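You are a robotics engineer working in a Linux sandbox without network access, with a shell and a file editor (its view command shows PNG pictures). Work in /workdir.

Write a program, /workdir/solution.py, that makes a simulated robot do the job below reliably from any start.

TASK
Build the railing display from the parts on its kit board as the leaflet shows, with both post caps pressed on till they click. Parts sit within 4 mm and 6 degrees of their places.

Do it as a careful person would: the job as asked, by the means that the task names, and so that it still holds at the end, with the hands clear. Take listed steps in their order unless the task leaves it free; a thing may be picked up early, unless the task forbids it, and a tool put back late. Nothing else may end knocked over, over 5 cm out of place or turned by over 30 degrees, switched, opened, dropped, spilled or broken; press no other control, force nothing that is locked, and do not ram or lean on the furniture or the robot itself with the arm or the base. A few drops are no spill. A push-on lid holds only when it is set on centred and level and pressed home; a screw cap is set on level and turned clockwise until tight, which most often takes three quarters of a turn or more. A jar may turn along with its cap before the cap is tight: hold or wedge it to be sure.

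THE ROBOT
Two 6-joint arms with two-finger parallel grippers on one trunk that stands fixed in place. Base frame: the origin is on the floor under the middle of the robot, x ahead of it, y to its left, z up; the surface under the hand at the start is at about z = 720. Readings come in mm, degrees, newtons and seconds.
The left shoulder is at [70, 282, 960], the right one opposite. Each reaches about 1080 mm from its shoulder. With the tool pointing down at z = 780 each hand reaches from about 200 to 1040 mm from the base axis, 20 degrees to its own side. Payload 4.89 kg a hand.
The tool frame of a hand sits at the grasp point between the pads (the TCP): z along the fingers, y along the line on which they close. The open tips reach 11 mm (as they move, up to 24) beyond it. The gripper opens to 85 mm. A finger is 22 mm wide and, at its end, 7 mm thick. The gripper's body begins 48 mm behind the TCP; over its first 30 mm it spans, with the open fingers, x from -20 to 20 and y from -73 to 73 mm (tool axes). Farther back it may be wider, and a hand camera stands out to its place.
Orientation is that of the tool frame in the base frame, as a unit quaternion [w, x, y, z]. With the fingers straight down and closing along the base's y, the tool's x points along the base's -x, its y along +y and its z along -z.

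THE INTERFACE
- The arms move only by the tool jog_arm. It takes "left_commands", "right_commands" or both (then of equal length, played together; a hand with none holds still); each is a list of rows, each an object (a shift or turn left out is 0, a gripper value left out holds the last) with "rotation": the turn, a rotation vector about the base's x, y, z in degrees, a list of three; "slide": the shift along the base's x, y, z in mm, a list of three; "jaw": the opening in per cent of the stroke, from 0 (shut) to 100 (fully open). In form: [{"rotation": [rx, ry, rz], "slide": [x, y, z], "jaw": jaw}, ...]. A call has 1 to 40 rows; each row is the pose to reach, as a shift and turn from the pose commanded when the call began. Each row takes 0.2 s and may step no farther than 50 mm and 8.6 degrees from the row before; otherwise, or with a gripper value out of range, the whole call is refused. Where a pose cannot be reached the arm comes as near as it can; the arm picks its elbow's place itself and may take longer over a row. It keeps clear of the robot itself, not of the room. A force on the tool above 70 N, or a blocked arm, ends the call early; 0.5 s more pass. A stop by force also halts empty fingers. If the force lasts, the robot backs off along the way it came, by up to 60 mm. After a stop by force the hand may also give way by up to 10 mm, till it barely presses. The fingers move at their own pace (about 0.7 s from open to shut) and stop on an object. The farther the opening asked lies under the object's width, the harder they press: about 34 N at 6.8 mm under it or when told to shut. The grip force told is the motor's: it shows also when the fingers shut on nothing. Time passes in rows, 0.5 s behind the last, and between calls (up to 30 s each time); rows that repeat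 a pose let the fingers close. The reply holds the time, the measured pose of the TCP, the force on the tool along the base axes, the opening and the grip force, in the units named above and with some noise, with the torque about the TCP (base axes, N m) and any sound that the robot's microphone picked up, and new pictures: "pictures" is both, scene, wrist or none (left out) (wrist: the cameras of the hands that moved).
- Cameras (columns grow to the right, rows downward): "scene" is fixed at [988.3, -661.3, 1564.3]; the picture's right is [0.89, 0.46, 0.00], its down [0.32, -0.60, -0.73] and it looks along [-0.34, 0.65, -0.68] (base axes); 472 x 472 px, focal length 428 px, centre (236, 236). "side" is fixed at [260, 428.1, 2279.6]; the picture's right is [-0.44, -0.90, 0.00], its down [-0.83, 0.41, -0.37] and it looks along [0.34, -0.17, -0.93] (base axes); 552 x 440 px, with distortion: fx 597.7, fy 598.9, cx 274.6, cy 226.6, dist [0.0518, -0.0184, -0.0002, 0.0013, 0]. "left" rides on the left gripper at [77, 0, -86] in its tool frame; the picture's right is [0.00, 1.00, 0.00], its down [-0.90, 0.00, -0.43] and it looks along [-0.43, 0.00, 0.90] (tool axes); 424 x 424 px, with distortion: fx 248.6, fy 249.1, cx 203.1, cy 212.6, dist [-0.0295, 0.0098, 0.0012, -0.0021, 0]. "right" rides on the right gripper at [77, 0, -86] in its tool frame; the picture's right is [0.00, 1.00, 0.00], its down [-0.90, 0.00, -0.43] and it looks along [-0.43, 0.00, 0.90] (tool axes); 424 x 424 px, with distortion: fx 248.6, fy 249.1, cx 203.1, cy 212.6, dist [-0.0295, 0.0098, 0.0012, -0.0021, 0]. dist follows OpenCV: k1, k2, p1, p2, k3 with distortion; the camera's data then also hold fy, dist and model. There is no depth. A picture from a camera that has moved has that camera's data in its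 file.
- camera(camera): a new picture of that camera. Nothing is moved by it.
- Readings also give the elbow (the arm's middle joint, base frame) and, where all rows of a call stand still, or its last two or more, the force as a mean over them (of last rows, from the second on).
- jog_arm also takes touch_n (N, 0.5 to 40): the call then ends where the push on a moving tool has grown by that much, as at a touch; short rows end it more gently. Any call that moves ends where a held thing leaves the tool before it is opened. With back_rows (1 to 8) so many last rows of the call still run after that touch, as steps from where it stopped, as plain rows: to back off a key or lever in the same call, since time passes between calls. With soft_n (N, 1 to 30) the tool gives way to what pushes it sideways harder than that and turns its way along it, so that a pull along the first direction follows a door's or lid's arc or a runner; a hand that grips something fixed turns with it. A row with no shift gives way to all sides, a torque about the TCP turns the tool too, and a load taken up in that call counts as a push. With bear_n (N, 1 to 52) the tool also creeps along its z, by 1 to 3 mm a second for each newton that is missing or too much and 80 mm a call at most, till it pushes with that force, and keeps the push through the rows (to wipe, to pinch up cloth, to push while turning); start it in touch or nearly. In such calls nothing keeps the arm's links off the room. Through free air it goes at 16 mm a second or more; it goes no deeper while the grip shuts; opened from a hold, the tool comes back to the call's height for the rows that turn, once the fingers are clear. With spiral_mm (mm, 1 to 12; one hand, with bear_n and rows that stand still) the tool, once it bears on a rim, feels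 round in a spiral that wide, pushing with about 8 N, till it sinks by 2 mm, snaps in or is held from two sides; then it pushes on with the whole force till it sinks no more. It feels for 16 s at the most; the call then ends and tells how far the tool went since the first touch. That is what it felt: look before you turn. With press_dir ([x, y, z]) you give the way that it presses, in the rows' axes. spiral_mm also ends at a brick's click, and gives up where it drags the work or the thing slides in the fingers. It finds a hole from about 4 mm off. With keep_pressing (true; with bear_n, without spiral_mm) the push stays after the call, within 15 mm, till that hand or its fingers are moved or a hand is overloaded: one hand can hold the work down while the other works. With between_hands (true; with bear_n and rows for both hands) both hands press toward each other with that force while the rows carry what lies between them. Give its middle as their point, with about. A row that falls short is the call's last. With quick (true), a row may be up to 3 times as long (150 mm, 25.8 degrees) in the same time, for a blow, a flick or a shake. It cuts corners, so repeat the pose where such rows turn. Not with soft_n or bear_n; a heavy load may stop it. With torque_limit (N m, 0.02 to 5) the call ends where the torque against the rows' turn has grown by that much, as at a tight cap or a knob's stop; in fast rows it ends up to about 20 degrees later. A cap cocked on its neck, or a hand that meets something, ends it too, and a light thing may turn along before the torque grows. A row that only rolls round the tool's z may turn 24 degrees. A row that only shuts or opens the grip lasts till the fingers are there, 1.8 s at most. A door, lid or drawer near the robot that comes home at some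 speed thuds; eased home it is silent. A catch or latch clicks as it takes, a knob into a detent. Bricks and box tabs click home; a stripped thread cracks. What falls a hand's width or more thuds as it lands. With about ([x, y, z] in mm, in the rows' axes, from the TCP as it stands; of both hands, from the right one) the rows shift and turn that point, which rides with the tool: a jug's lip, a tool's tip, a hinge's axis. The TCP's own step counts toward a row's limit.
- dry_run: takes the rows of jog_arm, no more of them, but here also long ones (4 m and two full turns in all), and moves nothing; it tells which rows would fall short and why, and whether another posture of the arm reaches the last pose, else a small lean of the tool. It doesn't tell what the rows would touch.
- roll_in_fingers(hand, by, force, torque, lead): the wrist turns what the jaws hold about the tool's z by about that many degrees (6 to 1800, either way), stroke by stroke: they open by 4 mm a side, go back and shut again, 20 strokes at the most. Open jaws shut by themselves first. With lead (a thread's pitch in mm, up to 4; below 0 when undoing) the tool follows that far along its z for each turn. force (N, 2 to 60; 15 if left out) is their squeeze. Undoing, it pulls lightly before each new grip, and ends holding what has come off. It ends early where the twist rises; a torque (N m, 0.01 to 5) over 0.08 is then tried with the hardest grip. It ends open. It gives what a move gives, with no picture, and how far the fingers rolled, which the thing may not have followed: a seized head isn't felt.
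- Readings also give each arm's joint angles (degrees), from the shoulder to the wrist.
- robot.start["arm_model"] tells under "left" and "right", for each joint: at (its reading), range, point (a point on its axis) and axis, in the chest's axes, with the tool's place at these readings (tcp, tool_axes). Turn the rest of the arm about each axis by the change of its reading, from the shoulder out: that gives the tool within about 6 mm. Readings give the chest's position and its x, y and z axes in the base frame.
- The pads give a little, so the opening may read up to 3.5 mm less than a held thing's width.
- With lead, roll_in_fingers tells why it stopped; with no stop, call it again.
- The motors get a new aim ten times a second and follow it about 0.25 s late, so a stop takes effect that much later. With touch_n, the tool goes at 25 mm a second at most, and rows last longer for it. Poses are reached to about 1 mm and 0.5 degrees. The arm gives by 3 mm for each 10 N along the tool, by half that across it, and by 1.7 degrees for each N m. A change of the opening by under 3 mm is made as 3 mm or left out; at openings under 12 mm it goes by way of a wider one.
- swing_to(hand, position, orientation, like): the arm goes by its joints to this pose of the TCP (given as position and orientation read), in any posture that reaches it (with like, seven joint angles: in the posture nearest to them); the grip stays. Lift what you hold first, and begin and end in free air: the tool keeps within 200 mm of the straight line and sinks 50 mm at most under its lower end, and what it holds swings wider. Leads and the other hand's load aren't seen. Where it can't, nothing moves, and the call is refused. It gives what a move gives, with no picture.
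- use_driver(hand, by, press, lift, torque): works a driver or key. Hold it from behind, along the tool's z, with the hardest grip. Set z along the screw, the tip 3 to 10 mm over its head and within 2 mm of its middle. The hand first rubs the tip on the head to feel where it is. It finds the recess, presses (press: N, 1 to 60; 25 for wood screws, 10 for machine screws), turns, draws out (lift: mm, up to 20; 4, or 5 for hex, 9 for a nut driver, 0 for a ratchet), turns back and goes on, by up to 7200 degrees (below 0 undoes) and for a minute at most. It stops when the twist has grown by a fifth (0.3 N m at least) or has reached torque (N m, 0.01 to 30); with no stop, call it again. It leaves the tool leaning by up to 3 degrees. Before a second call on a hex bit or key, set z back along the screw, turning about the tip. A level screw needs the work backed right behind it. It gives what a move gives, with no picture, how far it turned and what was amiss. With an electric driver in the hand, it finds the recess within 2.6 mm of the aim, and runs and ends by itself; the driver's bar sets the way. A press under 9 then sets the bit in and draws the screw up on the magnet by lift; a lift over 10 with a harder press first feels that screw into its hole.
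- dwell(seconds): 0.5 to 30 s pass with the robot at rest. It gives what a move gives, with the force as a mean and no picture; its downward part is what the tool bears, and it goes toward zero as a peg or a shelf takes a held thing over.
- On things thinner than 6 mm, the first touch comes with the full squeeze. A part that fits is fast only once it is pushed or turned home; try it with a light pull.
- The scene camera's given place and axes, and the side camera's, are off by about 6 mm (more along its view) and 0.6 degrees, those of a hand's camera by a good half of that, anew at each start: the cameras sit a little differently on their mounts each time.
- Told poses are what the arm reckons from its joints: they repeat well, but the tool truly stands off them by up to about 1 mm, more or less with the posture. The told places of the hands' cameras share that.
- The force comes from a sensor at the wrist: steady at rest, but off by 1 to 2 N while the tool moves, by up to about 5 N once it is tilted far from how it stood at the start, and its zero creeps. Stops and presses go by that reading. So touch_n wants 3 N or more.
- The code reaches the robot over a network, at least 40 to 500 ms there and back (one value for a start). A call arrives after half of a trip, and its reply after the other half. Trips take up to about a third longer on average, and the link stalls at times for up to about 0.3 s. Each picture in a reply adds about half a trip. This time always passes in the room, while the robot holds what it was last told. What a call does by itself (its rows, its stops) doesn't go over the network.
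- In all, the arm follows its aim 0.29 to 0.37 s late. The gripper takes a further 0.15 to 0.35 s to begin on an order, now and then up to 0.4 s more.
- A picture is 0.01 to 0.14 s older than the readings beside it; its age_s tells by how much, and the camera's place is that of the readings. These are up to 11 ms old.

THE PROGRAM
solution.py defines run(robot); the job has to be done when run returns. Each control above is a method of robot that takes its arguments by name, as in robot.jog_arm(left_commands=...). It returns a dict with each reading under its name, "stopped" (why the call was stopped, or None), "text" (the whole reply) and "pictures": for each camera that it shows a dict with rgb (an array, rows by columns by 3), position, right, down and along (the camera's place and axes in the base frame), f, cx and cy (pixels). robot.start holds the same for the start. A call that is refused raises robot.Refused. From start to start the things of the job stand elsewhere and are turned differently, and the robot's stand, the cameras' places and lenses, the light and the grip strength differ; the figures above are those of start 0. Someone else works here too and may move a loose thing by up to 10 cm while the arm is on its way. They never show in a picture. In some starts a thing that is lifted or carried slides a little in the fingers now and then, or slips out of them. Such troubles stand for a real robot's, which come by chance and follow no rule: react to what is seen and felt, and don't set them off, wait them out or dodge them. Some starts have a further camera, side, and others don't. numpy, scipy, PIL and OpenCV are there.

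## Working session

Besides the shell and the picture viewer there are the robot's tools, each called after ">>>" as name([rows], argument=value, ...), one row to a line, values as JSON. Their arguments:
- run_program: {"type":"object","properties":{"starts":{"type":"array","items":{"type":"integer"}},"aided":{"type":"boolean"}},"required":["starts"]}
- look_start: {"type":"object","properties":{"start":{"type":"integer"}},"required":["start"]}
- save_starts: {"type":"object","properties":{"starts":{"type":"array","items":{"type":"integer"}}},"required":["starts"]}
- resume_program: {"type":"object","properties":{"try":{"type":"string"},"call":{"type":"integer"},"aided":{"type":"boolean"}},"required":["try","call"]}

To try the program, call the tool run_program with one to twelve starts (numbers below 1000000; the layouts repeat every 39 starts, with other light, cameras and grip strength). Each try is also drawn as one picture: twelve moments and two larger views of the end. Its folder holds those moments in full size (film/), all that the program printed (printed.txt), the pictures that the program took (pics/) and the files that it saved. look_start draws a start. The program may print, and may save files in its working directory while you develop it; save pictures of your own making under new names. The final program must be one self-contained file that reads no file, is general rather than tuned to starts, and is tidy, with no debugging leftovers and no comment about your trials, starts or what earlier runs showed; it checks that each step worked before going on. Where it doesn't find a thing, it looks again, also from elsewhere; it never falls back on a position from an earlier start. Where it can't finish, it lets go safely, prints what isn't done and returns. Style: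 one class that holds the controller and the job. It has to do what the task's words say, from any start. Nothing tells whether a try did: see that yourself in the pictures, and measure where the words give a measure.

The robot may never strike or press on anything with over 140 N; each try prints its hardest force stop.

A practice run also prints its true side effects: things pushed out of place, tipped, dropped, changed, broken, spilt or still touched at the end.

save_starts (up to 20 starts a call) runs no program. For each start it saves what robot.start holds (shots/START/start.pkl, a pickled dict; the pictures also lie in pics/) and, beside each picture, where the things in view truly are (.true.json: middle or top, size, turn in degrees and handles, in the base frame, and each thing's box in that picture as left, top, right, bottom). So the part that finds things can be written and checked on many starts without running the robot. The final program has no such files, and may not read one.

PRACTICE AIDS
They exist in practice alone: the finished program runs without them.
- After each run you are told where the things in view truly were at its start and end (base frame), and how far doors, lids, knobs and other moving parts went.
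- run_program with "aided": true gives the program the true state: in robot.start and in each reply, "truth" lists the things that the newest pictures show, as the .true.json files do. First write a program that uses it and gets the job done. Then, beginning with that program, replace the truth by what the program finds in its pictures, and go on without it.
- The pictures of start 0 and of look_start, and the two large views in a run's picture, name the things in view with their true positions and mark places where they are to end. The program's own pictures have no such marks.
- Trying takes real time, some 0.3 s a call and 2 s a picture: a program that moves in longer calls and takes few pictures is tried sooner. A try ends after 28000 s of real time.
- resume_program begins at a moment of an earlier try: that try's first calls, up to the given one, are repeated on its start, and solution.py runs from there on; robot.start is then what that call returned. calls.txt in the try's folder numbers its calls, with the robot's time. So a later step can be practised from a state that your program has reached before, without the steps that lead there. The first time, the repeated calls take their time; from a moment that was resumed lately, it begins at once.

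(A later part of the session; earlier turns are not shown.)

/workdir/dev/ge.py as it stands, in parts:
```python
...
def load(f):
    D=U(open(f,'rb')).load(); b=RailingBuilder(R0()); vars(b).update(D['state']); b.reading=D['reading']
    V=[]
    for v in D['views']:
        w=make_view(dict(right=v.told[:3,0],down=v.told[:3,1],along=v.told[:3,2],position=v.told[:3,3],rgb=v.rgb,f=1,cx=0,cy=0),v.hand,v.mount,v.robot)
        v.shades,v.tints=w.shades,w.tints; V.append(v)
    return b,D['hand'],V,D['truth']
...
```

>>> run_program(starts=[147,112,113,114,115,116,117,118,119,120,121,122])

```text
start 147: the program ran to its end; ended at 972 s after 525 calls; force stops 0; side effects: none; picture: runs/031_start147/film.png
truly, at the start (base frame, mm): white trim collar middle [740.0, 600.0, 740.0], turned 179.0 degrees; bracketed post sleeve middle [891.0, -12.0, 841.0], turned -111.0 degrees; white trim collar middle [846.0, 840.0, 729.0], turned 129.0 degrees; bracketed post sleeve middle [919.0, -147.0, 841.0], turned -32.0 degrees; white rail support middle [858.0, 594.0, 753.0], turned 101.0 degrees; white bottom rail middle [663.0, 603.0, 746.0], turned -90.0 degrees; silver guide rail middle [646.0, 262.0, 742.0], turned 80.0 degrees; black baluster middle [758.0, 7.0, 804.0], turned -90.0 degrees; black baluster middle [758.0, -40.0, 804.0], turned -90.0 degrees; black baluster middle [758.0, -87.0, 804.0], turned -90.0 degrees; black baluster middle [758.0, -134.0, 804.0], turned -90.0 degrees; black baluster middle [758.0, -181.0, 804.0], turned -90.0 degrees; cedar hand rail middle [645.0, -80.0, 744.0], turned -105.0 degrees; black post cap middle [748.0, 737.0, 748.0], turned 69.0 degrees; black post cap middle [849.0, 671.0, 748.0], turned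 71.0 degrees; vice jaw middle [532.0, -480.0, 950.0], slid to -0.0 (shut 0.0, open 80.0)
truly, at the end (base frame, mm): white trim collar middle [813.0, 452.0, 768.0], turned -180.0 degrees; bracketed post sleeve middle [813.0, 443.0, 869.0], turned -90.0 degrees; white trim collar middle [813.0, 113.0, 768.0], turned 90.0 degrees; bracketed post sleeve middle [814.0, 121.0, 869.0], turned 90.0 degrees; white rail support middle [814.0, 282.0, 781.0], turned 71.0 degrees; white bottom rail middle [813.0, 281.0, 819.0], turned -90.0 degrees; silver guide rail middle [814.0, 281.0, 945.0], turned 90.0 degrees; black baluster middle [813.0, 375.0, 882.0], turned -45.0 degrees; black baluster middle [814.0, 327.0, 882.0], turned -90.0 degrees; black baluster middle [813.0, 280.0, 882.0], turned -75.0 degrees; black baluster middle [813.0, 234.0, 882.0], turned -75.0 degrees; black baluster middle [813.0, 186.0, 882.0], turned -60.0 degrees; cedar hand rail middle [814.0, 281.0, 957.0], turned 90.0 degrees; black post cap middle [813.0, 452.0, 986.0], turned -90.0 degrees; black post cap middle [814.0, 112.0, 986.0], turned -90.0 degrees; vice jaw middle [532.0, -480.0, 950.0], slid to -0.0 (shut 0.0, open 80.0)
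truly, parts that move: vice jaw slides from 0 (shut) to 80 (open) mm: -0 at the start, -0 to -0 on the way, -0 at the end
collar: the bottom rail is no longer where it was; trying again
The railing display is built and both caps have clicked.

start 112: the program ran to its end; ended at 1131 s after 525 calls; force stops 0; side effects: none; picture: runs/031_start112/film.png
truly, at the start (base frame, mm): white trim collar middle [758.0, 533.0, 740.0], turned -94.0 degrees; bracketed post sleeve middle [861.0, -134.0, 841.0], turned 146.0 degrees; white trim collar middle [765.0, 630.0, 740.0], turned 167.0 degrees; bracketed post sleeve middle [686.0, -5.0, 841.0], turned 16.0 degrees; white rail support middle [879.0, 678.0, 753.0], turned -17.0 degrees; white bottom rail middle [656.0, 597.0, 746.0], turned -88.0 degrees; silver guide rail middle [663.0, 233.0, 742.0], turned -90.0 degrees; black baluster middle [758.0, -43.0, 804.0], turned -90.0 degrees; black baluster middle [758.0, -90.0, 804.0], turned -90.0 degrees; black baluster middle [758.0, -137.0, 804.0], turned -90.0 degrees; black baluster middle [758.0, -184.0, 804.0], turned -90.0 degrees; black baluster middle [758.0, -231.0, 804.0], turned -90.0 degrees; cedar hand rail middle [655.0, -248.0, 744.0], turned 70.0 degrees; black post cap middle [854.0, 780.0, 737.0], turned 168.0 degrees; black post cap middle [738.0, 747.0, 744.0], turned -82.0 degrees; vice jaw middle [532.0, -530.0, 950.0], slid to -0.0 (shut 0.0, open 80.0)
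truly, at the end (base frame, mm): white trim collar middle [812.0, 63.0, 768.0], turned -90.0 degrees; bracketed post sleeve middle [813.0, 72.0, 869.0], turned 90.0 degrees; white trim collar middle [813.0, 403.0, 768.0], turned 90.0 degrees; bracketed post sleeve middle [813.0, 394.0, 869.0], turned -90.0 degrees; white rail support middle [814.0, 233.0, 781.0], turned -21.0 degrees; white bottom rail middle [813.0, 234.0, 819.0], turned 90.0 degrees; silver guide rail middle [813.0, 235.0, 945.0], turned -90.0 degrees; black baluster middle [812.0, 328.0, 882.0], turned -105.0 degrees; black baluster middle [813.0, 282.0, 882.0], turned -91.0 degrees; black baluster middle [813.0, 235.0, 882.0], turned -76.0 degrees; black baluster middle [813.0, 187.0, 882.0], turned -60.0 degrees; black baluster middle [814.0, 141.0, 882.0], turned -60.0 degrees; cedar hand rail middle [813.0, 232.0, 957.0], turned 90.0 degrees; black post cap middle [813.0, 403.0, 986.0], turned 90.0 degrees; black post cap middle [813.0, 63.0, 986.0], turned 179.0 degrees; vice jaw middle [532.0, -530.0, 950.0], slid to -0.0 (shut 0.0, open 80.0)
truly, parts that move: vice jaw slides from 0 (shut) to 80 (open) mm: -0 at the start, -0 to -0 on the way, -0 at the end
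The railing display is built and both caps have clicked.

start 113: the program ran to its end; ended at 1027 s after 519 calls; force stops 0; side effects: none; picture: runs/031_start113/film.png
truly, at the start (base frame, mm): white trim collar middle [758.0, 483.0, 740.0], turned -94.0 degrees; bracketed post sleeve middle [888.0, -157.0, 841.0], turned -9.0 degrees; white trim collar middle [735.0, 623.0, 740.0], turned -95.0 degrees; bracketed post sleeve middle [852.0, -298.0, 841.0], turned 175.0 degrees; white rail support middle [842.0, 655.0, 753.0], turned 156.0 degrees; white bottom rail middle [663.0, 503.0, 746.0], turned -90.0 degrees; silver guide rail middle [663.0, 183.0, 742.0], turned -90.0 degrees; black baluster middle [758.0, -93.0, 804.0], turned -90.0 degrees; black baluster middle [758.0, -140.0, 804.0], turned -90.0 degrees; black baluster middle [758.0, -187.0, 804.0], turned -90.0 degrees; black baluster middle [758.0, -234.0, 804.0], turned -90.0 degrees; black baluster middle [758.0, -281.0, 804.0], turned -90.0 degrees; cedar hand rail middle [639.0, -244.0, 744.0], turned -98.0 degrees; black post cap middle [887.0, 742.0, 737.0], turned -17.0 degrees; black post cap middle [854.0, 581.0, 748.0], turned -118.0 degrees; vice jaw middle [532.0, -580.0, 950.0], slid to -0.0 (shut 0.0, open 80.0)
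truly, at the end (base frame, mm): white trim collar middle [813.0, 354.0, 768.0], turned -90.0 degrees; bracketed post sleeve middle [813.0, 344.0, 869.0], turned -90.0 degrees; white trim collar middle [813.0, 13.0, 768.0], turned 90.0 degrees; bracketed post sleeve middle [813.0, 22.0, 869.0], turned 91.0 degrees; white rail support middle [813.0, 183.0, 781.0], turned 102.0 degrees; white bottom rail middle [813.0, 183.0, 819.0], turned 90.0 degrees; silver guide rail middle [813.0, 183.0, 945.0], turned 90.0 degrees; black baluster middle [814.0, 277.0, 882.0], turned -44.0 degrees; black baluster middle [813.0, 230.0, 882.0], turned -15.0 degrees; black baluster middle [813.0, 184.0, 882.0], turned -45.0 degrees; black baluster middle [813.0, 136.0, 882.0], turned -45.0 degrees; black baluster middle [813.0, 89.0, 882.0], turned -45.0 degrees; cedar hand rail middle [813.0, 183.0, 957.0], turned -90.0 degrees; black post cap middle [813.0, 13.0, 986.0], turned -90.0 degrees; black post cap middle [813.0, 353.0, 986.0], turned 180.0 degrees; vice jaw middle [532.0, -580.0, 950.0], slid to -0.0 (shut 0.0, open 80.0)
truly, parts that move: vice jaw slides from 0 (shut) to 80 (open) mm: -0 at the start, -0 to -0 on the way, -0 at the end
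collar: the collar is no longer where it was; trying again
The railing display is built and both caps have clicked.

start 114: the program ran to its end; ended at 1084 s after 502 calls; force stops 0; side effects: none; picture: runs/031_start114/film.png
truly, at the start (base frame, mm): white trim collar middle [826.0, 475.0, 740.0], turned 91.0 degrees; bracketed post sleeve middle [883.0, -103.0, 841.0], turned 166.0 degrees; white trim collar middle [810.0, 652.0, 740.0], turned -164.0 degrees; bracketed post sleeve middle [931.0, -308.0, 841.0], turned 110.0 degrees; white rail support middle [962.0, 664.0, 753.0], turned -84.0 degrees; white bottom rail middle [713.0, 503.0, 746.0], turned -90.0 degrees; silver guide rail middle [713.0, 183.0, 742.0], turned -90.0 degrees; black baluster middle [808.0, -93.0, 804.0], turned -90.0 degrees; black baluster middle [808.0, -140.0, 804.0], turned -90.0 degrees; black baluster middle [808.0, -187.0, 804.0], turned -90.0 degrees; black baluster middle [808.0, -234.0, 804.0], turned -90.0 degrees; black baluster middle [808.0, -281.0, 804.0], turned -90.0 degrees; cedar hand rail middle [705.0, -222.0, 744.0], turned 92.0 degrees; black post cap middle [918.0, 473.0, 748.0], turned -95.0 degrees; black post cap middle [918.0, 568.0, 748.0], turned -85.0 degrees; vice screw bar middle [508.0, -580.0, 926.0], turned to -0.0 degrees (shut 0.0, open 200.0)
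truly, at the end (base frame, mm): white trim collar middle [863.0, 14.0, 768.0], turned -180.0 degrees; bracketed post sleeve middle [864.0, 344.0, 869.0], turned -90.0 degrees; white trim collar middle [863.0, 353.0, 768.0], turned 90.0 degrees; bracketed post sleeve middle [863.0, 22.0, 869.0], turned 90.0 degrees; white rail support middle [864.0, 182.0, 781.0], turned -106.0 degrees; white bottom rail middle [864.0, 184.0, 819.0], turned 90.0 degrees; silver guide rail middle [863.0, 184.0, 945.0], turned 90.0 degrees; black baluster middle [864.0, 278.0, 882.0], turned -75.0 degrees; black baluster middle [864.0, 231.0, 882.0], turned -59.0 degrees; black baluster middle [864.0, 183.0, 882.0], turned -45.0 degrees; black baluster middle [864.0, 136.0, 882.0], turned -60.0 degrees; black baluster middle [864.0, 89.0, 882.0], turned -60.0 degrees; cedar hand rail middle [863.0, 183.0, 957.0], turned 90.0 degrees; black post cap middle [864.0, 353.0, 986.0], turned 90.0 degrees; black post cap middle [863.0, 13.0, 986.0], turned -90.0 degrees; vice jaw middle [582.0, -580.0, 950.0], slid to -0.0 (shut 0.0, open 80.0)
truly, parts that move: vice screw bar turns from 0 (shut) to 200 (open) degrees: -0 at the start, -0 to -0 on the way, -0 at the end; vice jaw slides from 0 (shut) to 80 (open) mm: -0 at the start, -0 to -0 on the way, -0 at the end
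The railing display is built and both caps have clicked.

start 115: the program ran to its end; ended at 1394 s after 610 calls; force stops 0; side effects: railing hand on the floor; picture: runs/031_start115/film.png
truly, at the start (base frame, mm): white trim collar middle [752.0, 505.0, 740.0], turned -95.0 degrees; bracketed post sleeve middle [855.0, -368.0, 831.0], turned 86.0 degrees; white trim collar middle [720.0, 610.0, 740.0], turned 12.0 degrees; bracketed post sleeve middle [753.0, -385.0, 828.0], turned 180.0 degrees; white rail support middle [828.0, 733.0, 742.0], turned -48.0 degrees; white bottom rail middle [595.0, 573.0, 735.0], turned 90.0 degrees; silver guide rail middle [663.0, 183.0, 742.0], turned -90.0 degrees; black baluster middle [758.0, -93.0, 804.0], turned -90.0 degrees; black baluster middle [758.0, -140.0, 804.0], turned -90.0 degrees; black baluster middle [758.0, -187.0, 804.0], turned -90.0 degrees; black baluster middle [758.0, -234.0, 804.0], turned -90.0 degrees; black baluster middle [758.0, -281.0, 804.0], turned -90.0 degrees; cedar hand rail middle [618.0, -142.0, 739.0], turned -87.0 degrees; black post cap middle [845.0, 481.0, 748.0], turned 16.0 degrees; black post cap middle [886.0, 584.0, 748.0], turned 164.0 degrees; railing display base middle [813.0, 183.0, 800.0], turned -90.0 degrees
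truly, at the end (base frame, mm): white trim collar middle [813.0, 13.0, 768.0], turned -90.0 degrees; bracketed post sleeve middle [813.0, 22.0, 869.0], turned 91.0 degrees; white trim collar middle [813.0, 352.0, 768.0], turned -90.0 degrees; bracketed post sleeve middle [814.0, 343.0, 869.0], turned -90.0 degrees; white rail support middle [814.0, 182.0, 781.0], turned -93.0 degrees; white bottom rail middle [813.0, 183.0, 819.0], turned 90.0 degrees; silver guide rail middle [813.0, 183.0, 945.0], turned -90.0 degrees; black baluster middle [814.0, 277.0, 882.0], turned -120.0 degrees; black baluster middle [814.0, 230.0, 882.0], turned -90.0 degrees; black baluster middle [814.0, 183.0, 882.0], turned -76.0 degrees; black baluster middle [812.0, 136.0, 882.0], turned -75.0 degrees; black baluster middle [813.0, 89.0, 882.0], turned -45.0 degrees; cedar hand rail middle [-256.0, 503.0, 13.0], turned -79.0 degrees; black post cap middle [845.0, 481.0, 748.0], turned 16.0 degrees; black post cap middle [886.0, 584.0, 748.0], turned 164.0 degrees; vice jaw middle [532.0, -580.0, 950.0], slid to -0.0 (shut 0.0, open 80.0)
truly, parts that move: vice jaw slides from 0 (shut) to 80 (open) mm: -0 at the start, -0 to -0 on the way, -0 at the end
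hand rail: the hand rail slipped out of the fingers; trying again
hand rail: it is nowhere to be seen; trying again
hand rail: it is nowhere to be seen; trying again
Not done: 1 x hand rail not put in; 2 x cap not put in

start 116: the program ran to its end; ended at 1028 s after 527 calls; force stops 0; side effects: none; picture: runs/031_start116/film.png
truly, at the start (base frame, mm): white trim collar middle [850.0, 455.0, 740.0], turned 92.0 degrees; bracketed post sleeve middle [865.0, -162.0, 841.0], turned -66.0 degrees; white trim collar middle [872.0, 742.0, 729.0], turned -100.0 degrees; bracketed post sleeve middle [1035.0, -239.0, 748.0], turned 92.0 degrees; white rail support middle [764.0, 457.0, 753.0], turned 95.0 degrees; white bottom rail middle [663.0, 503.0, 746.0], turned -90.0 degrees; silver guide rail middle [663.0, 183.0, 742.0], turned -90.0 degrees; black baluster middle [758.0, -93.0, 804.0], turned -90.0 degrees; black baluster middle [758.0, -140.0, 804.0], turned -90.0 degrees; black baluster middle [758.0, -187.0, 804.0], turned -90.0 degrees; black baluster middle [758.0, -234.0, 804.0], turned -90.0 degrees; black baluster middle [758.0, -281.0, 804.0], turned -90.0 degrees; cedar hand rail middle [643.0, -180.0, 744.0], turned 101.0 degrees; black post cap middle [767.0, 694.0, 745.0], turned 4.0 degrees; black post cap middle [866.0, 583.0, 748.0], turned -93.0 degrees; railing display base middle [813.0, 183.0, 800.0], turned -90.0 degrees
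truly, at the end (base frame, mm): white trim collar middle [813.0, 353.0, 768.0], turned -180.0 degrees; bracketed post sleeve middle [814.0, 344.0, 869.0], turned -90.0 degrees; white trim collar middle [812.0, 13.0, 768.0], turned -180.0 degrees; bracketed post sleeve middle [812.0, 21.0, 869.0], turned 90.0 degrees; white rail support middle [814.0, 183.0, 781.0], turned -175.0 degrees; white bottom rail middle [813.0, 181.0, 819.0], turned -90.0 degrees; silver guide rail middle [813.0, 182.0, 945.0], turned -90.0 degrees; black baluster middle [814.0, 276.0, 882.0], turned -30.0 degrees; black baluster middle [813.0, 229.0, 882.0], turned -30.0 degrees; black baluster middle [813.0, 182.0, 882.0], turned -60.0 degrees; black baluster middle [812.0, 134.0, 882.0], turned -60.0 degrees; black baluster middle [812.0, 87.0, 882.0], turned -45.0 degrees; cedar hand rail middle [813.0, 181.0, 957.0], turned 90.0 degrees; black post cap middle [812.0, 12.0, 986.0], turned -90.0 degrees; black post cap middle [814.0, 353.0, 986.0], turned 90.0 degrees; vice jaw middle [532.0, -580.0, 950.0], slid to -0.0 (shut 0.0, open 80.0)
truly, parts that move: vice screw bar turns from 0 (shut) to 200 (open) degrees: -0 at the start, -0 to -0 on the way, -0 at the end; vice jaw slides from 0 (shut) to 80 (open) mm: -0 at the start, -0 to -0 on the way, -0 at the end
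The railing display is built and both caps have clicked.

start 117: the program ran to its end; ended at 1159 s after 501 calls; force stops 0; side effects: none; picture: runs/031_start117/film.png
truly, at the start (base frame, mm): white trim collar middle [731.0, 506.0, 740.0], turned 125.0 degrees; bracketed post sleeve middle [879.0, -242.0, 841.0], turned 166.0 degrees; white trim collar middle [747.0, 663.0, 740.0], turned -27.0 degrees; bracketed post sleeve middle [748.0, -362.0, 830.0], turned 52.0 degrees; white rail support middle [897.0, 724.0, 742.0], turned 157.0 degrees; white bottom rail middle [628.0, 504.0, 746.0], turned -96.0 degrees; silver guide rail middle [663.0, 183.0, 742.0], turned -90.0 degrees; black baluster middle [758.0, -93.0, 804.0], turned -90.0 degrees; black baluster middle [758.0, -140.0, 804.0], turned -90.0 degrees; black baluster middle [758.0, -187.0, 804.0], turned -90.0 degrees; black baluster middle [758.0, -234.0, 804.0], turned -90.0 degrees; black baluster middle [758.0, -281.0, 804.0], turned -90.0 degrees; cedar hand rail middle [668.0, -137.0, 744.0], turned -90.0 degrees; black post cap middle [884.0, 460.0, 748.0], turned -85.0 degrees; black post cap middle [868.0, 568.0, 748.0], turned -85.0 degrees; vice jaw middle [532.0, -580.0, 950.0], slid to -0.0 (shut 0.0, open 80.0)
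truly, at the end (base frame, mm): white trim collar middle [813.0, 13.0, 768.0], turned 180.0 degrees; bracketed post sleeve middle [814.0, 344.0, 869.0], turned -90.0 degrees; white trim collar middle [813.0, 353.0, 768.0], turned -90.0 degrees; bracketed post sleeve middle [813.0, 22.0, 869.0], turned 90.0 degrees; white rail support middle [813.0, 182.0, 781.0], turned 112.0 degrees; white bottom rail middle [813.0, 184.0, 819.0], turned 90.0 degrees; silver guide rail middle [813.0, 184.0, 945.0], turned 90.0 degrees; black baluster middle [813.0, 278.0, 882.0], turned -90.0 degrees; black baluster middle [813.0, 232.0, 882.0], turned -60.0 degrees; black baluster middle [813.0, 184.0, 882.0], turned -44.0 degrees; black baluster middle [813.0, 138.0, 882.0], turned -45.0 degrees; black baluster middle [812.0, 90.0, 882.0], turned -45.0 degrees; cedar hand rail middle [812.0, 183.0, 957.0], turned -91.0 degrees; black post cap middle [813.0, 13.0, 986.0], turned 0.0 degrees; black post cap middle [814.0, 353.0, 986.0], turned 0.0 degrees; vice jaw middle [532.0, -580.0, 950.0], slid to -0.0 (shut 0.0, open 80.0)
truly, parts that move: vice jaw slides from 0 (shut) to 80 (open) mm: -0 at the start, -0 to -0 on the way, -0 at the end
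The railing display is built and both caps have clicked.

start 118: the program ran to its end; ended at 978 s after 501 calls; force stops 0; side effects: none; picture: runs/031_start118/film.png
truly, at the start (base frame, mm): white trim collar middle [801.0, 520.0, 740.0], turned -36.0 degrees; bracketed post sleeve middle [800.0, -329.0, 830.0], turned -91.0 degrees; white trim collar middle [810.0, 631.0, 740.0], turned -109.0 degrees; bracketed post sleeve middle [954.0, -35.0, 841.0], turned -3.0 degrees; white rail support middle [943.0, 768.0, 732.0], turned 179.0 degrees; white bottom rail middle [713.0, 553.0, 746.0], turned -90.0 degrees; silver guide rail middle [666.0, 255.0, 742.0], turned 87.0 degrees; black baluster middle [808.0, -43.0, 804.0], turned -90.0 degrees; black baluster middle [808.0, -90.0, 804.0], turned -90.0 degrees; black baluster middle [808.0, -137.0, 804.0], turned -90.0 degrees; black baluster middle [808.0, -184.0, 804.0], turned -90.0 degrees; black baluster middle [808.0, -231.0, 804.0], turned -90.0 degrees; cedar hand rail middle [718.0, -87.0, 744.0], turned -90.0 degrees; black post cap middle [928.0, 556.0, 748.0], turned -18.0 degrees; black post cap middle [819.0, 731.0, 748.0], turned 88.0 degrees; vice jaw middle [583.0, -530.0, 950.0], slid to -0.0 (shut 0.0, open 80.0)
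truly, at the end (base frame, mm): white trim collar middle [863.0, 63.0, 768.0], turned 90.0 degrees; bracketed post sleeve middle [864.0, 71.0, 869.0], turned 90.0 degrees; white trim collar middle [863.0, 403.0, 768.0], turned -180.0 degrees; bracketed post sleeve middle [863.0, 395.0, 869.0], turned -90.0 degrees; white rail support middle [863.0, 234.0, 781.0], turned -24.0 degrees; white bottom rail middle [864.0, 233.0, 819.0], turned -90.0 degrees; silver guide rail middle [864.0, 233.0, 945.0], turned -90.0 degrees; black baluster middle [864.0, 328.0, 882.0], turned -60.0 degrees; black baluster middle [864.0, 281.0, 882.0], turned -45.0 degrees; black baluster middle [864.0, 233.0, 882.0], turned -45.0 degrees; black baluster middle [865.0, 187.0, 882.0], turned -45.0 degrees; black baluster middle [864.0, 140.0, 882.0], turned -60.0 degrees; cedar hand rail middle [864.0, 233.0, 957.0], turned -90.0 degrees; black post cap middle [863.0, 404.0, 986.0], turned -179.0 degrees; black post cap middle [864.0, 62.0, 986.0], turned 0.0 degrees; vice jaw middle [583.0, -530.0, 950.0], slid to -0.0 (shut 0.0, open 80.0)
truly, parts that move: vice jaw slides from 0 (shut) to 80 (open) mm: -0 at the start, -0 to -0 on the way, -0 at the end
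The railing display is built and both caps have clicked.

start 119: the program ran to its end; ended at 918 s after 305 calls; force stops 0; side effects: railing sleeve2 on the floor; picture: runs/031_start119/film.png
truly, at the start (base frame, mm): white trim collar middle [758.0, 483.0, 740.0], turned -94.0 degrees; bracketed post sleeve middle [842.0, -160.0, 841.0], turned 98.0 degrees; white trim collar middle [744.0, 691.0, 738.0], turned 89.0 degrees; bracketed post sleeve middle [1036.0, -44.0, 748.0], turned -90.0 degrees; white rail support middle [912.0, 632.0, 753.0], turned -112.0 degrees; white bottom rail middle [624.0, 566.0, 746.0], turned -93.0 degrees; silver guide rail middle [663.0, 183.0, 742.0], turned -90.0 degrees; black baluster middle [758.0, -93.0, 804.0], turned -90.0 degrees; black baluster middle [758.0, -140.0, 804.0], turned -90.0 degrees; black baluster middle [758.0, -187.0, 804.0], turned -90.0 degrees; black baluster middle [758.0, -234.0, 804.0], turned -90.0 degrees; black baluster middle [758.0, -281.0, 804.0], turned -90.0 degrees; cedar hand rail middle [668.0, -137.0, 744.0], turned -90.0 degrees; black post cap middle [857.0, 725.0, 737.0], turned 7.0 degrees; black post cap middle [846.0, 582.0, 748.0], turned -72.0 degrees; railing display base middle [813.0, 183.0, 800.0], turned -90.0 degrees
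truly, at the end (base frame, mm): white trim collar middle [812.0, 13.0, 768.0], turned 0.0 degrees; bracketed post sleeve middle [814.0, 344.0, 869.0], turned -90.0 degrees; white trim collar middle [813.0, 353.0, 768.0], turned 0.0 degrees; bracketed post sleeve middle [260.0, 665.0, 28.0], turned -11.0 degrees; white rail support middle [912.0, 632.0, 753.0], turned -112.0 degrees; white bottom rail middle [624.0, 566.0, 746.0], turned -93.0 degrees; silver guide rail middle [663.0, 183.0, 742.0], turned -90.0 degrees; black baluster middle [758.0, -93.0, 804.0], turned -90.0 degrees; black baluster middle [758.0, -140.0, 804.0], turned -90.0 degrees; black baluster middle [758.0, -187.0, 804.0], turned -90.0 degrees; black baluster middle [758.0, -234.0, 804.0], turned -90.0 degrees; black baluster middle [758.0, -281.0, 804.0], turned -90.0 degrees; cedar hand rail middle [668.0, -137.0, 744.0], turned -90.0 degrees; black post cap middle [857.0, 725.0, 737.0], turned 7.0 degrees; black post cap middle [846.0, 582.0, 748.0], turned -72.0 degrees; vice jaw middle [532.0, -580.0, 950.0], slid to -0.0 (shut 0.0, open 80.0)
truly, parts that move: vice jaw slides from 0 (shut) to 80 (open) mm: -0 at the start, -0 to -0 on the way, -0 at the end
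sleeve: the sleeve is no longer where it was; trying again
sleeve: it is nowhere to be seen; trying again
sleeve: it is nowhere to be seen; trying again
Not done: 1 x sleeve not put in; 1 x support not put in; 1 x bottom rail not put in; 1 x guide rail not put in; 5 x baluster not put in; 1 x hand rail not put in; 2 x cap not put in

start 120: the program ran to its end; ended at 1176 s after 550 calls; force stops 0; side effects: none; picture: runs/031_start120/film.png
truly, at the start (base frame, mm): white trim collar middle [819.0, 522.0, 740.0], turned -118.0 degrees; bracketed post sleeve middle [896.0, -134.0, 841.0], turned 123.0 degrees; white trim collar middle [799.0, 654.0, 740.0], turned -137.0 degrees; bracketed post sleeve middle [903.0, -308.0, 841.0], turned -14.0 degrees; white rail support middle [947.0, 695.0, 742.0], turned 79.0 degrees; white bottom rail middle [713.0, 503.0, 746.0], turned -90.0 degrees; silver guide rail middle [728.0, 181.0, 742.0], turned 75.0 degrees; black baluster middle [808.0, -93.0, 804.0], turned -90.0 degrees; black baluster middle [808.0, -140.0, 804.0], turned -90.0 degrees; black baluster middle [808.0, -187.0, 804.0], turned -90.0 degrees; black baluster middle [808.0, -234.0, 804.0], turned -90.0 degrees; black baluster middle [808.0, -281.0, 804.0], turned -90.0 degrees; cedar hand rail middle [721.0, -182.0, 744.0], turned 104.0 degrees; black post cap middle [991.0, 293.0, 744.0], turned -94.0 degrees; black post cap middle [918.0, 568.0, 748.0], turned -85.0 degrees; vice jaw middle [582.0, -580.0, 950.0], slid to -0.0 (shut 0.0, open 80.0)
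truly, at the end (base frame, mm): white trim collar middle [863.0, 353.0, 768.0], turned -90.0 degrees; bracketed post sleeve middle [863.0, 344.0, 869.0], turned -90.0 degrees; white trim collar middle [863.0, 13.0, 768.0], turned -180.0 degrees; bracketed post sleeve middle [863.0, 22.0, 869.0], turned 91.0 degrees; white rail support middle [864.0, 183.0, 781.0], turned 47.0 degrees; white bottom rail middle [863.0, 182.0, 819.0], turned -90.0 degrees; silver guide rail middle [863.0, 183.0, 945.0], turned 90.0 degrees; black baluster middle [864.0, 277.0, 882.0], turned -75.0 degrees; black baluster middle [863.0, 230.0, 882.0], turned -45.0 degrees; black baluster middle [863.0, 183.0, 882.0], turned -45.0 degrees; black baluster middle [863.0, 136.0, 882.0], turned -45.0 degrees; black baluster middle [863.0, 89.0, 882.0], turned -60.0 degrees; cedar hand rail middle [863.0, 182.0, 957.0], turned 90.0 degrees; black post cap middle [990.0, 295.0, 744.0], turned -94.0 degrees; black post cap middle [863.0, 353.0, 986.0], turned -89.0 degrees; vice jaw middle [582.0, -580.0, 950.0], slid to -0.0 (shut 0.0, open 80.0)
truly, parts that move: vice jaw slides from 0 (shut) to 80 (open) mm: -0 at the start, -0 to -0 on the way, -0 at the end
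collar: the cap slipped out of the fingers; trying again
bottom rail: the bottom rail slipped out of the fingers; trying again
cap: no hand can take it where it lies; trying again
cap: no hand can take it where it lies; trying again
cap: no hand can take it where it lies; trying again
cap: no hand can take it where it lies; trying again
cap: no hand can take it where it lies; trying again
cap: no hand can take it where it lies; trying again
cap: no hand can take it where it lies; trying again
cap: no hand can take it where it lies; trying again
Not done: 1 x cap not put in

start 121: the program ran to its end; ended at 1008 s after 514 calls; force stops 0; side effects: none; picture: runs/031_start121/film.png
truly, at the start (base frame, mm): white trim collar middle [808.0, 583.0, 740.0], turned -94.0 degrees; bracketed post sleeve middle [926.0, 1.0, 841.0], turned -153.0 degrees; white trim collar middle [919.0, 807.0, 736.0], turned 177.0 degrees; bracketed post sleeve middle [787.0, -283.0, 830.0], turned -116.0 degrees; white rail support middle [883.0, 680.0, 753.0], turned 174.0 degrees; white bottom rail middle [713.0, 603.0, 746.0], turned -90.0 degrees; silver guide rail middle [713.0, 283.0, 742.0], turned -90.0 degrees; black baluster middle [808.0, 7.0, 804.0], turned -90.0 degrees; black baluster middle [808.0, -40.0, 804.0], turned -90.0 degrees; black baluster middle [808.0, -87.0, 804.0], turned -90.0 degrees; black baluster middle [808.0, -134.0, 804.0], turned -90.0 degrees; black baluster middle [808.0, -181.0, 804.0], turned -90.0 degrees; cedar hand rail middle [718.0, -37.0, 744.0], turned -90.0 degrees; black post cap middle [931.0, 604.0, 748.0], turned -174.0 degrees; black post cap middle [949.0, 680.0, 748.0], turned 179.0 degrees; vice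 jaw middle [582.0, -480.0, 950.0], slid to -0.0 (shut 0.0, open 80.0)
truly, at the end (base frame, mm): white trim collar middle [863.0, 113.0, 768.0], turned 0.0 degrees; bracketed post sleeve middle [864.0, 444.0, 869.0], turned -90.0 degrees; white trim collar middle [863.0, 453.0, 768.0], turned 0.0 degrees; bracketed post sleeve middle [863.0, 122.0, 869.0], turned 90.0 degrees; white rail support middle [864.0, 282.0, 781.0], turned 159.0 degrees; white bottom rail middle [864.0, 284.0, 819.0], turned 90.0 degrees; silver guide rail middle [864.0, 283.0, 945.0], turned 90.0 degrees; black baluster middle [865.0, 377.0, 882.0], turned -76.0 degrees; black baluster middle [864.0, 331.0, 882.0], turned -90.0 degrees; black baluster middle [865.0, 283.0, 882.0], turned -75.0 degrees; black baluster middle [864.0, 236.0, 882.0], turned -60.0 degrees; black baluster middle [864.0, 190.0, 882.0], turned -45.0 degrees; cedar hand rail middle [864.0, 283.0, 957.0], turned -90.0 degrees; black post cap middle [864.0, 453.0, 986.0], turned 91.0 degrees; black post cap middle [863.0, 113.0, 986.0], turned 180.0 degrees; vice jaw middle [582.0, -480.0, 950.0], slid to -0.0 (shut 0.0, open 80.0)
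truly, parts that move: vice jaw slides from 0 (shut) to 80 (open) mm: -0 at the start, -0 to -0 on the way, -0 at the end
The railing display is built and both caps have clicked.

start 122: the program ran to its end; ended at 1043 s after 528 calls; force stops 0; side effects: none; picture: runs/031_start122/film.png
truly, at the start (base frame, mm): white trim collar middle [758.0, 533.0, 740.0], turned -94.0 degrees; bracketed post sleeve middle [756.0, -322.0, 830.0], turned 135.0 degrees; white trim collar middle [757.0, 696.0, 740.0], turned 26.0 degrees; bracketed post sleeve middle [852.0, -78.0, 841.0], turned 176.0 degrees; white rail support middle [854.0, 751.0, 742.0], turned 124.0 degrees; white bottom rail middle [656.0, 589.0, 746.0], turned 89.0 degrees; silver guide rail middle [648.0, 269.0, 742.0], turned 107.0 degrees; black baluster middle [758.0, -43.0, 804.0], turned -90.0 degrees; black baluster middle [758.0, -90.0, 804.0], turned -90.0 degrees; black baluster middle [758.0, -137.0, 804.0], turned -90.0 degrees; black baluster middle [758.0, -184.0, 804.0], turned -90.0 degrees; black baluster middle [758.0, -231.0, 804.0], turned -90.0 degrees; cedar hand rail middle [668.0, -87.0, 744.0], turned -90.0 degrees; black post cap middle [859.0, 524.0, 748.0], turned 17.0 degrees; black post cap middle [884.0, 678.0, 748.0], turned 42.0 degrees; railing display base middle [813.0, 233.0, 800.0], turned -90.0 degrees
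truly, at the end (base frame, mm): white trim collar middle [813.0, 403.0, 768.0], turned -90.0 degrees; bracketed post sleeve middle [813.0, 72.0, 869.0], turned 89.0 degrees; white trim collar middle [813.0, 63.0, 768.0], turned -90.0 degrees; bracketed post sleeve middle [813.0, 393.0, 869.0], turned -90.0 degrees; white rail support middle [814.0, 233.0, 781.0], turned 35.0 degrees; white bottom rail middle [812.0, 233.0, 819.0], turned 90.0 degrees; silver guide rail middle [813.0, 233.0, 945.0], turned -90.0 degrees; black baluster middle [812.0, 327.0, 882.0], turned -90.0 degrees; black baluster middle [812.0, 279.0, 882.0], turned -75.0 degrees; black baluster middle [812.0, 233.0, 882.0], turned -75.0 degrees; black baluster middle [813.0, 185.0, 882.0], turned -60.0 degrees; black baluster middle [812.0, 138.0, 882.0], turned -60.0 degrees; cedar hand rail middle [813.0, 232.0, 957.0], turned 90.0 degrees; black post cap middle [812.0, 402.0, 986.0], turned -180.0 degrees; black post cap middle [813.0, 63.0, 986.0], turned -1.0 degrees; vice jaw middle [533.0, -530.0, 950.0], slid to -0.0 (shut 0.0, open 80.0)
truly, parts that move: vice jaw slides from 0 (shut) to 80 (open) mm: -0 at the start, -0 to -0 on the way, -0 at the end
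baluster: the baluster slipped out of the fingers; trying again
cap: the cap is no longer where it was; trying again
The railing display is built and both caps have clicked.
```

```bash
cd /workdir && f=runs/031_start119/log.txt; n=$(grep -n "no longer" $f | head -1 | cut -d: -f1); sed -n "$((n-62)),$((n+3))p" $f | cut -c1-210
```

```text
=== STEP sleeve [  0. 170.  28.] call 93 real 298 cpu 42
PICK left sleeve at [  30.  -352.2  110. ] sup 0.83 tint 0.86 seen 999  grasp [  7.9   0.  207.9] z [ 0.1 -0.7 -0.7] x [ 0.1 -0.7  0.7]
   #94 t235 r n21  p[ 479.8 -400.4 1150.1] f[-0.1 -0.5  0.2] w85.3  
   #95 t236 l n1  jaw68 p[747.3  12.4 844.1] f[ 0.9 -0.7  0. ] w68.0  
   #96 t243 l n28  p[ 834.4 -111.9  988.2] f[-0.3 -1.4  1.9] w68.0  
 review [('sle', array([-2.1,  1.8, -0.3, -0. ,  0. , -0.1]))]  []
   #98 t245 l n1  p[ 834.3 -122.   977.4] f[ 0.1 -1.1  1.9] w68.0  
   #99 t248 l n11 touch6 p[ 839.7 -159.4  938.7] f[ 0.  -1.   2.5] w68.0  
   #100 t251 l n1  jaw0 p[ 839.9 -159.1  938.2] f[ 0.4 -0.6  2.5] w55.9  
   #101 t253 l n5  p[ 839.8 -160.5  983.5] f[ 0.3 -1.3 -0.6] w55.9  
 measure #102 sleeve at [  26.2 -353.3  154.4] sup 0.78 tint 0.62 seen 104  drift [ 0.1 -0.6  0.2]
 grip change [ 0.7  1.2  1.4 -0.3  0.1 -0.4]
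   #103 t263 l n40  p[ 819.6  239.9 1086.2] f[ 0.8 -0.7 -2.8] w55.9  
   #104 t266 l n13  p[ 811.1  343.1 1111.6] f[ 0.7  0.4 -3.6] w55.9  
  route right 3 cpu 2.1
   #105 t278 r n40  p[679.5 310.4 967.7] f[-1.2  0.7  1.8] w85.3  
   #106 t279 r n1  p[678.7 317.2 967.2] f[-1.6  0.8  1.9] w85.3  
 measure #109 sleeve at [ -1.8 170.9 281.2] sup 0.71 tint 0.75 seen 197  drift [0.3 0.7 0.1] [-0.8  0.3 -0.2]
 grip change [ 0.7 -2.   1.  -0.1  0.1 -0.1]
   #110 t283 l n1  p[ 813.4  342.3 1111.1] f[ 0.9  0.5 -3.5] w55.9  
   #111 t284 l n1  p[ 813.8  341.8 1110.6] f[ 0.4  0.  -3.6] w55.9  
   #112 t285 l n1  p[ 813.5  343.  1110.5] f[ 0.6  0.4 -3.7] w55.9  
   #113 t287 l n6 touch14 p[ 813.8  342.  1086.2] f[ 0.4  0.3 -3.2] w55.9  
 measure #115 sleeve at [ -0.5 169.7 256.9] sup 0.67 tint 0.75 seen 227  drift [-0.3  0.7  0.5] [-0.9  0.3 -0.2]
 grip change [ 0.1 -0.6 -0.6 -0.   0.1  0.1]
   #116 t290 l n1  p[ 814.   341.9 1085.4] f[ 0.5  0.4 -3.4] w55.9  
   #117 t292 l n1  p[ 813.8  342.1 1084.9] f[ 0.7  0.6 -3.7] w55.9  
   #118 t293 l n1  p[ 814.1  342.7 1085.4] f[ 0.5  0.2 -3.7] w55.9  
   #119 t301 l n34 touch9.0 soft3 p[813.9 342.7 966.6] f[ 0.3  0.1 -3.2] w55.9  
   #120 t302 l n1  jaw68 p[813.9 342.7 966.7] f[ 0.5  0.5 -1.4] w68.3  
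   #121 t305 l n6  p[ 814.1  293.1 1015.7] f[ 0.3  0.3 -1.9] w68.3  
 measure #123 sleeve at [  0.2 170.1 137.8] sup 0.74 tint 0.90 seen 238  drift [-0.1  0.9  0.6] [-0.6  0.  -0.3]
 inspect sleeve misfit 0.7 [ 0.2  0.1 -0.2] views 2
=== STEP sleeve [   0. -170.   28.] call 123 real 345 cpu 46
PICK right sleeve at [ 223.2 -217.3   17.2] sup 0.84 tint 0.79 seen 740  grasp [ -0.  -10.8  11.1] z [ 0.3  0.  -1. ] x [1.  0.  0.3]
   #124 t315 l n22  p[ 520.6  450.4 1100.1] f[0.4 0.1 0.3] w68.3  
   #125 t317 r n1  jaw68 p[678.6 317.3 967.2] f[-1.5  1.1  1.9] w68.3  
   #126 t326 r n40  p[919.2 -35.7 827.1] f[-0.9  0.5 -0.1] w68.3  
 review [('sle', array([ 0.7, -1.1,  0.2,  0. ,  0. ,  0. ]))]  []
   #128 t328 r n1  p[924.4 -35.4 811.1] f[-0.3  0.4  0.4] w68.3  
   #129 t331 r n11 touch6 p[938.  -35.5 759.4] f[-0.8  0.1  0.5] w68.3  
   #130 t334 r n1  jaw0 p[938.  -35.5 759.6] f[-0.4  0.1  0.1] w55.9  
   #131 t336 r n5  p[938.7 -35.9 804. ] f[-1.   0.3 -2. ] w55.9  
 measure #132 sleeve at [ 224.4 -218.3   61.8] sup 0.81 tint 0.54 seen 42  drift [-0.1  0.1  0.1]
 grip change [ 0.1  0.6  0.4  0.4  0.3 -0.2]
SETDOWN
   #133 t349 r n35  p[680.  369.  985.4] f[ 1.1 -0.4  2.7] w55.9  
 measure #134 sleeve at [-127.3  195.8  155.1] sup 0.82 tint 0.82 seen 41  drift [ 0.   0.2 -0.2]
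 grip change [ 0.1 -0.1 -0.2  0.  -0.3 -0. ]
   #135 t351 r n1  p[680.  368.7 985. ] f[0.4 0.  2.5] w55.9  
   #136 t353 r n1  p[679.1 369.3 985.6] f[0.4 0.5 2.8] w55.9  
   #137 t354 r n1  p[680.2 368.8 985.3] f[ 0.  -0.2  3.1] w55.9  
   #138 t360 r n26 touch4 p[679.9 368.6 940.1] f[-0.2 -0.3  5.2] w55.9 stopped in row 25 (right hand): TOUCH 
   #139 t362 r n1  jaw68 p[679.9 368.6 940.2] f[ 0.  -0.4  4.3] w68.3  
   #140 t364 r n6  p[646.2 309.6 957.6] f[0.4 0.2 4.3] w68.3  
 review [('bot', array([ 1.4, -1.6, -0.1,  0. ,  0. , -0.5]))]  []
=== STEP sleeve [   0. -170.   28.] call 141 real 385 cpu 55
PICK left sleeve at [-128.   196.1  110.1] sup 0.82 tint 0.82 seen 41  grasp [  0.   23.7 104.4] z [-0.4 -0.7 -0.5] x [-0.3 -0.4  0.9]
   #142 t376 r n37  p[ 480.1 -399.6 1150.2] f[-0.1 -0.4  0.3] w68.3  
   #143 t377 l n1  jaw68 p[ 520.3  450.5 1100.1] f[0.1 0.  0.3] w68.3  
   #144 t382 l n19  p[727.1 452.1 882. ] f[-0.2 -1.1  2.7] w68.3  
 review [] GONE ['sleeve', 'guide rail']
PRINT sleeve: the sleeve is no longer where it was; trying again
=== STEP sleeve [   0. -170.   28.] call 145 real 396 cpu 58
   #146 t384 l n1  jaw85 p[727.1 452.  882. ] f[-0.3 -1.4  2.8] w85.3  
   #147 t390 l n20  p[ 662.7  296.2 1020.8] f[ 0.1  0.3 -0.7] w85.3  heard: thud, thud, thud
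```

```bash
cd /workdir && f=runs/031_start115/log.txt; n=$(grep -n "slipped" $f | head -1 | cut -d: -f1); sed -n "$((n-16)),$((n+1))p" $f | cut -c1-230; echo; f=runs/031_start120/log.txt; n=$(grep -n "slipped" $f | head -1 | cut -d: -f1); sed -n "$((n-16)),$((n+12))p" $f | cut -c1-200; grep -n "DRAG" $f | head -2
```

```text
   #445 t940 l n6  p[ 750.6   87.7 1033.3] f[ 0.4  0.  -0.3] w27.6  
 measure #447 baluster at [ -0.9 -93.4 150.8] sup 0.85 tint 0.92 seen 61  drift [ 0.3 -0.4  0.1] [-0.1  0.   0.1]
 inspect baluster misfit 0.7 [-0.5  0.3  0. ] views 2
=== STEP hand rail [  0.   0. 213.] call 447 real 890 cpu 164
PICK left hand rail at [-196.1 -324.8    6.8] sup 0.83 tint 0.85 seen 207  grasp [ 0.   0.  35.8] z [ 0.3  0.  -1. ] x [-0.1  1.  -0. ]
   #448 t946 r n19  p[ 480.  -400.4 1149.8] f[-0.2  0.4 -0.2] w68.4  
   #449 t947 l n1  jaw60 p[ 750.8   87.8 1033.3] f[ 0.2 -0.2 -0.1] w60.3  
   #450 t952 l n21  p[ 592.5 -142.4  827.5] f[0.3 0.4 0.7] w60.3  
 review []  []
   #452 t954 l n1  p[ 597.  -143.5  813.5] f[-0.5 -0.1  0.4] w60.3  
   #453 t957 l n12 touch6 p[ 611.  -141.8  759.7] f[ 0.2 -0.2  0.8] w60.3  
   #454 t959 l n1  jaw0 p[ 611.  -142.   760.2] f[-0.1 -0.2  1.7] w48.0  
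   #455 t961 l n5  p[ 611.9 -141.5  804.9] f[ 0.5  0.5 -1.7] w48.0  
 measure #456 hand rail at [-195.3 -324.4   51.3] sup 0.78 tint 0.86 seen 30  drift [-0.1 -0.9 -0.4]
 grip change [-0.  -0.6  0.3  0.  -0.1 -0.1]
   #457 t968 l n40  p[ 740.6   49.9 1077.2] f[-0.8  0.   0.4] w22.5 stopped in row 29 (left hand): the held thing left the tool heard: thud, thud
PRINT hand rail: the hand rail slipped out of the fingers; trying again
=== STEP hand rail [  0.   0. 213.] call 457 real 903 cpu 165

  found bottom rail at [-149.9  319.9   15.1] sup 0.77 tint 0.94 seen 676 
  found cap at [ 55.2 385.3  17. ] sup 0.66 tint 0.80 seen 343 
  found support at [ 84.  512.1  11.5] sup 0.82 tint 0.95 seen 262 
  found cap at [127.4 110.9  12.1] sup 0.64 tint 0.82 seen 489 
  missing [] cpu 36
calib base [863.9 182.8 731. ] 0.70 [array([ 5.8,  1.9, -7.4, -0.2,  0. , -0.2]), array([ 0.2, -0.4, -3.2, -0.1, -0.2,  0.1])]
=== STEP collar [  0. 170.  28.] call 28 real 226 cpu 37
PICK left cap at [127.5 110.9  12.1] sup 0.64 tint 0.82 seen 493  grasp [ 0.   5.1 26.9] z [ 0.2 -0.  -1. ] x [-1.   0.1 -0.2]
   #29 t96 r n24  p[ 480.5 -400.5 1150.3] f[-0.2  0.9  0.9] w85.2  
   #30 t98 l n1  jaw72 p[ 520.1  449.9 1100.2] f[-0.3 -0.3 -0.3] w72.4  
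   #31 t104 l n25  p[975.4 295.  823.1] f[0.1 0.1 0. ] w72.4  
 review [('cap', array([-0.2,  0.2,  1. ,  0.3,  0.6, -0.3]))]  []
   #33 t106 l n1  p[979.6 295.9 809. ] f[-0.2  0.4  0.1] w72.4  
   #34 t109 l n11 touch6 p[989.6 294.1 755. ] f[-0.4  0.  -0.4] w72.4  
   #35 t111 l n1  jaw0 p[989.6 294.2 755.4] f[-0.2 -0.1 -0.2] w60.0  
   #36 t112 l n5  p[989.7 293.3 800. ] f[ 0.2  0.4 -0.2] w46.4 stopped in row 5 (left hand): the held thing left the tool 
PRINT collar: the cap slipped out of the fingers; trying again
=== STEP collar [  0. 170.  28.] call 36 real 248 cpu 40
   #37 t115 l n1  jaw85 p[990.  293.5 800. ] f[ 0.4  0.2 -0.7] w84.8  
   #38 t118 l n10  p[ 908.2  270.3 1020.3] f[-0.2 -0.5 -0.4] w84.8  
   #40 t122 l n14  p[ 930.7  354.3 1019.3] f[-0.2  0.  -0.4] w84.8  
   #42 t128 l n22  p[ 888.8  113.6 1008.3] f[ 0.8 -0.3 -1.3] w84.8  
 review [('cap', array([ 0.2, -0.7, -0.5,  0.5, -1.1, -0.4]))]  []
  found cap at [127.4 112.9  11.5] sup 0.68 tint 0.83 seen 235 
  missing [] cpu 41
PICK left collar at [-44.  338.6   8.2] sup 0.86 tint 0.94 seen 350  grasp [ 0.  30.1 22.4] z [ 0.4 -0.2 -0.9] x [-0.8  0.4 -0.5]
   #44 t130 l n1  jaw85 p[ 888.7  113.6 1008.2] f[ 0.7 -0.1 -1.4] w84.8  
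   #45 t136 l n25  p[762.3 552.1 812.8] f[ 0.6 -0.1 -0.5] w84.8  
 review []  []
531:DRAG cap at [127.  112.5  12.2] sup 0.68 tint 0.83 seen 235 
534:DRAG cap at [127.  112.5  12.2] sup 0.68 tint 0.83 seen 235 
```

```bash
cd /workdir/runs/031_start119 && ls *.jpg | tr '\n' ' '; sed -n '/#147/,/#153/p' log.txt | cut -c1-200; python - <<'E'
import pickle,cv2,numpy as np
s,T=pickle.load(open('tape.pkl','rb'))
ims=[]
for n in (134,141,145,148,150,152):
    k,a,r=T[n-1]
    if k=='cam': ims.append(cv2.putText(np.ascontiguousarray((255*(r['pictures'][a['camera']]['rgb']/255.)**.75).astype(np.uint8)[...,::-1]),'%d %s'%(n,a['camera']),(5,20),0,.6,(0,255,0),2))
cv2.imwrite('/workdir/v/x.png',np.vstack([np.hstack(ims[:3]),np.hstack(ims[3:6])]))
E
```

```text
o028_search.jpg o037_collar.jpg o042_collar.jpg o048_collar.jpg o054_collar.jpg o062_collar.jpg o071_collar.jpg o076_collar.jpg o081_collar.jpg o087_collar.jpg o093_collar.jpg o102_sleeve.jpg o109_sleeve.jpg o115_sleeve.jpg o123_sleeve.jpg o132_sleeve.jpg o134_sleeve.jpg o145_gone.jpg o152_search.jpg o159_search.jpg o186_search.jpg o214_search.jpg o242_search.jpg o270_search.jpg o298_search.jpg    #147 t390 l n20  p[ 662.7  296.2 1020.8] f[ 0.1  0.3 -0.7] w85.3  heard: thud, thud, thud
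   #149 t395 l n18  p[ 581.1  558.5 1007.1] f[ 0.7 -1.7  1.6] w85.3  
   #151 t402 l n29  p[ 506.8  330.6 1025.1] f[ 0.9 -0.5 -0.5] w85.3  
 review [('lea', array([ 0.6, -0.3, -2.3, -0.1,  2.1, -0. ])), ('bot', array([-2.7,  1.2,  0.4,  0. ,  0. ,  0. ])), ('cap', array([-1.4,  1.1, -0.3, -0. ,  0. ,  0.2])), ('sup', array([-1.4,  0.2, -0
  found guide rail at [-151.2    0.5   11.2] sup 0.75 tint 0.86 seen 306 
  missing ['sleeve'] cpu 71
   #153 t417 l n1  jaw85 p[ 506.9  330.5 1025. ] f[ 0.8 -0.4 -0.6] w85.3  
```

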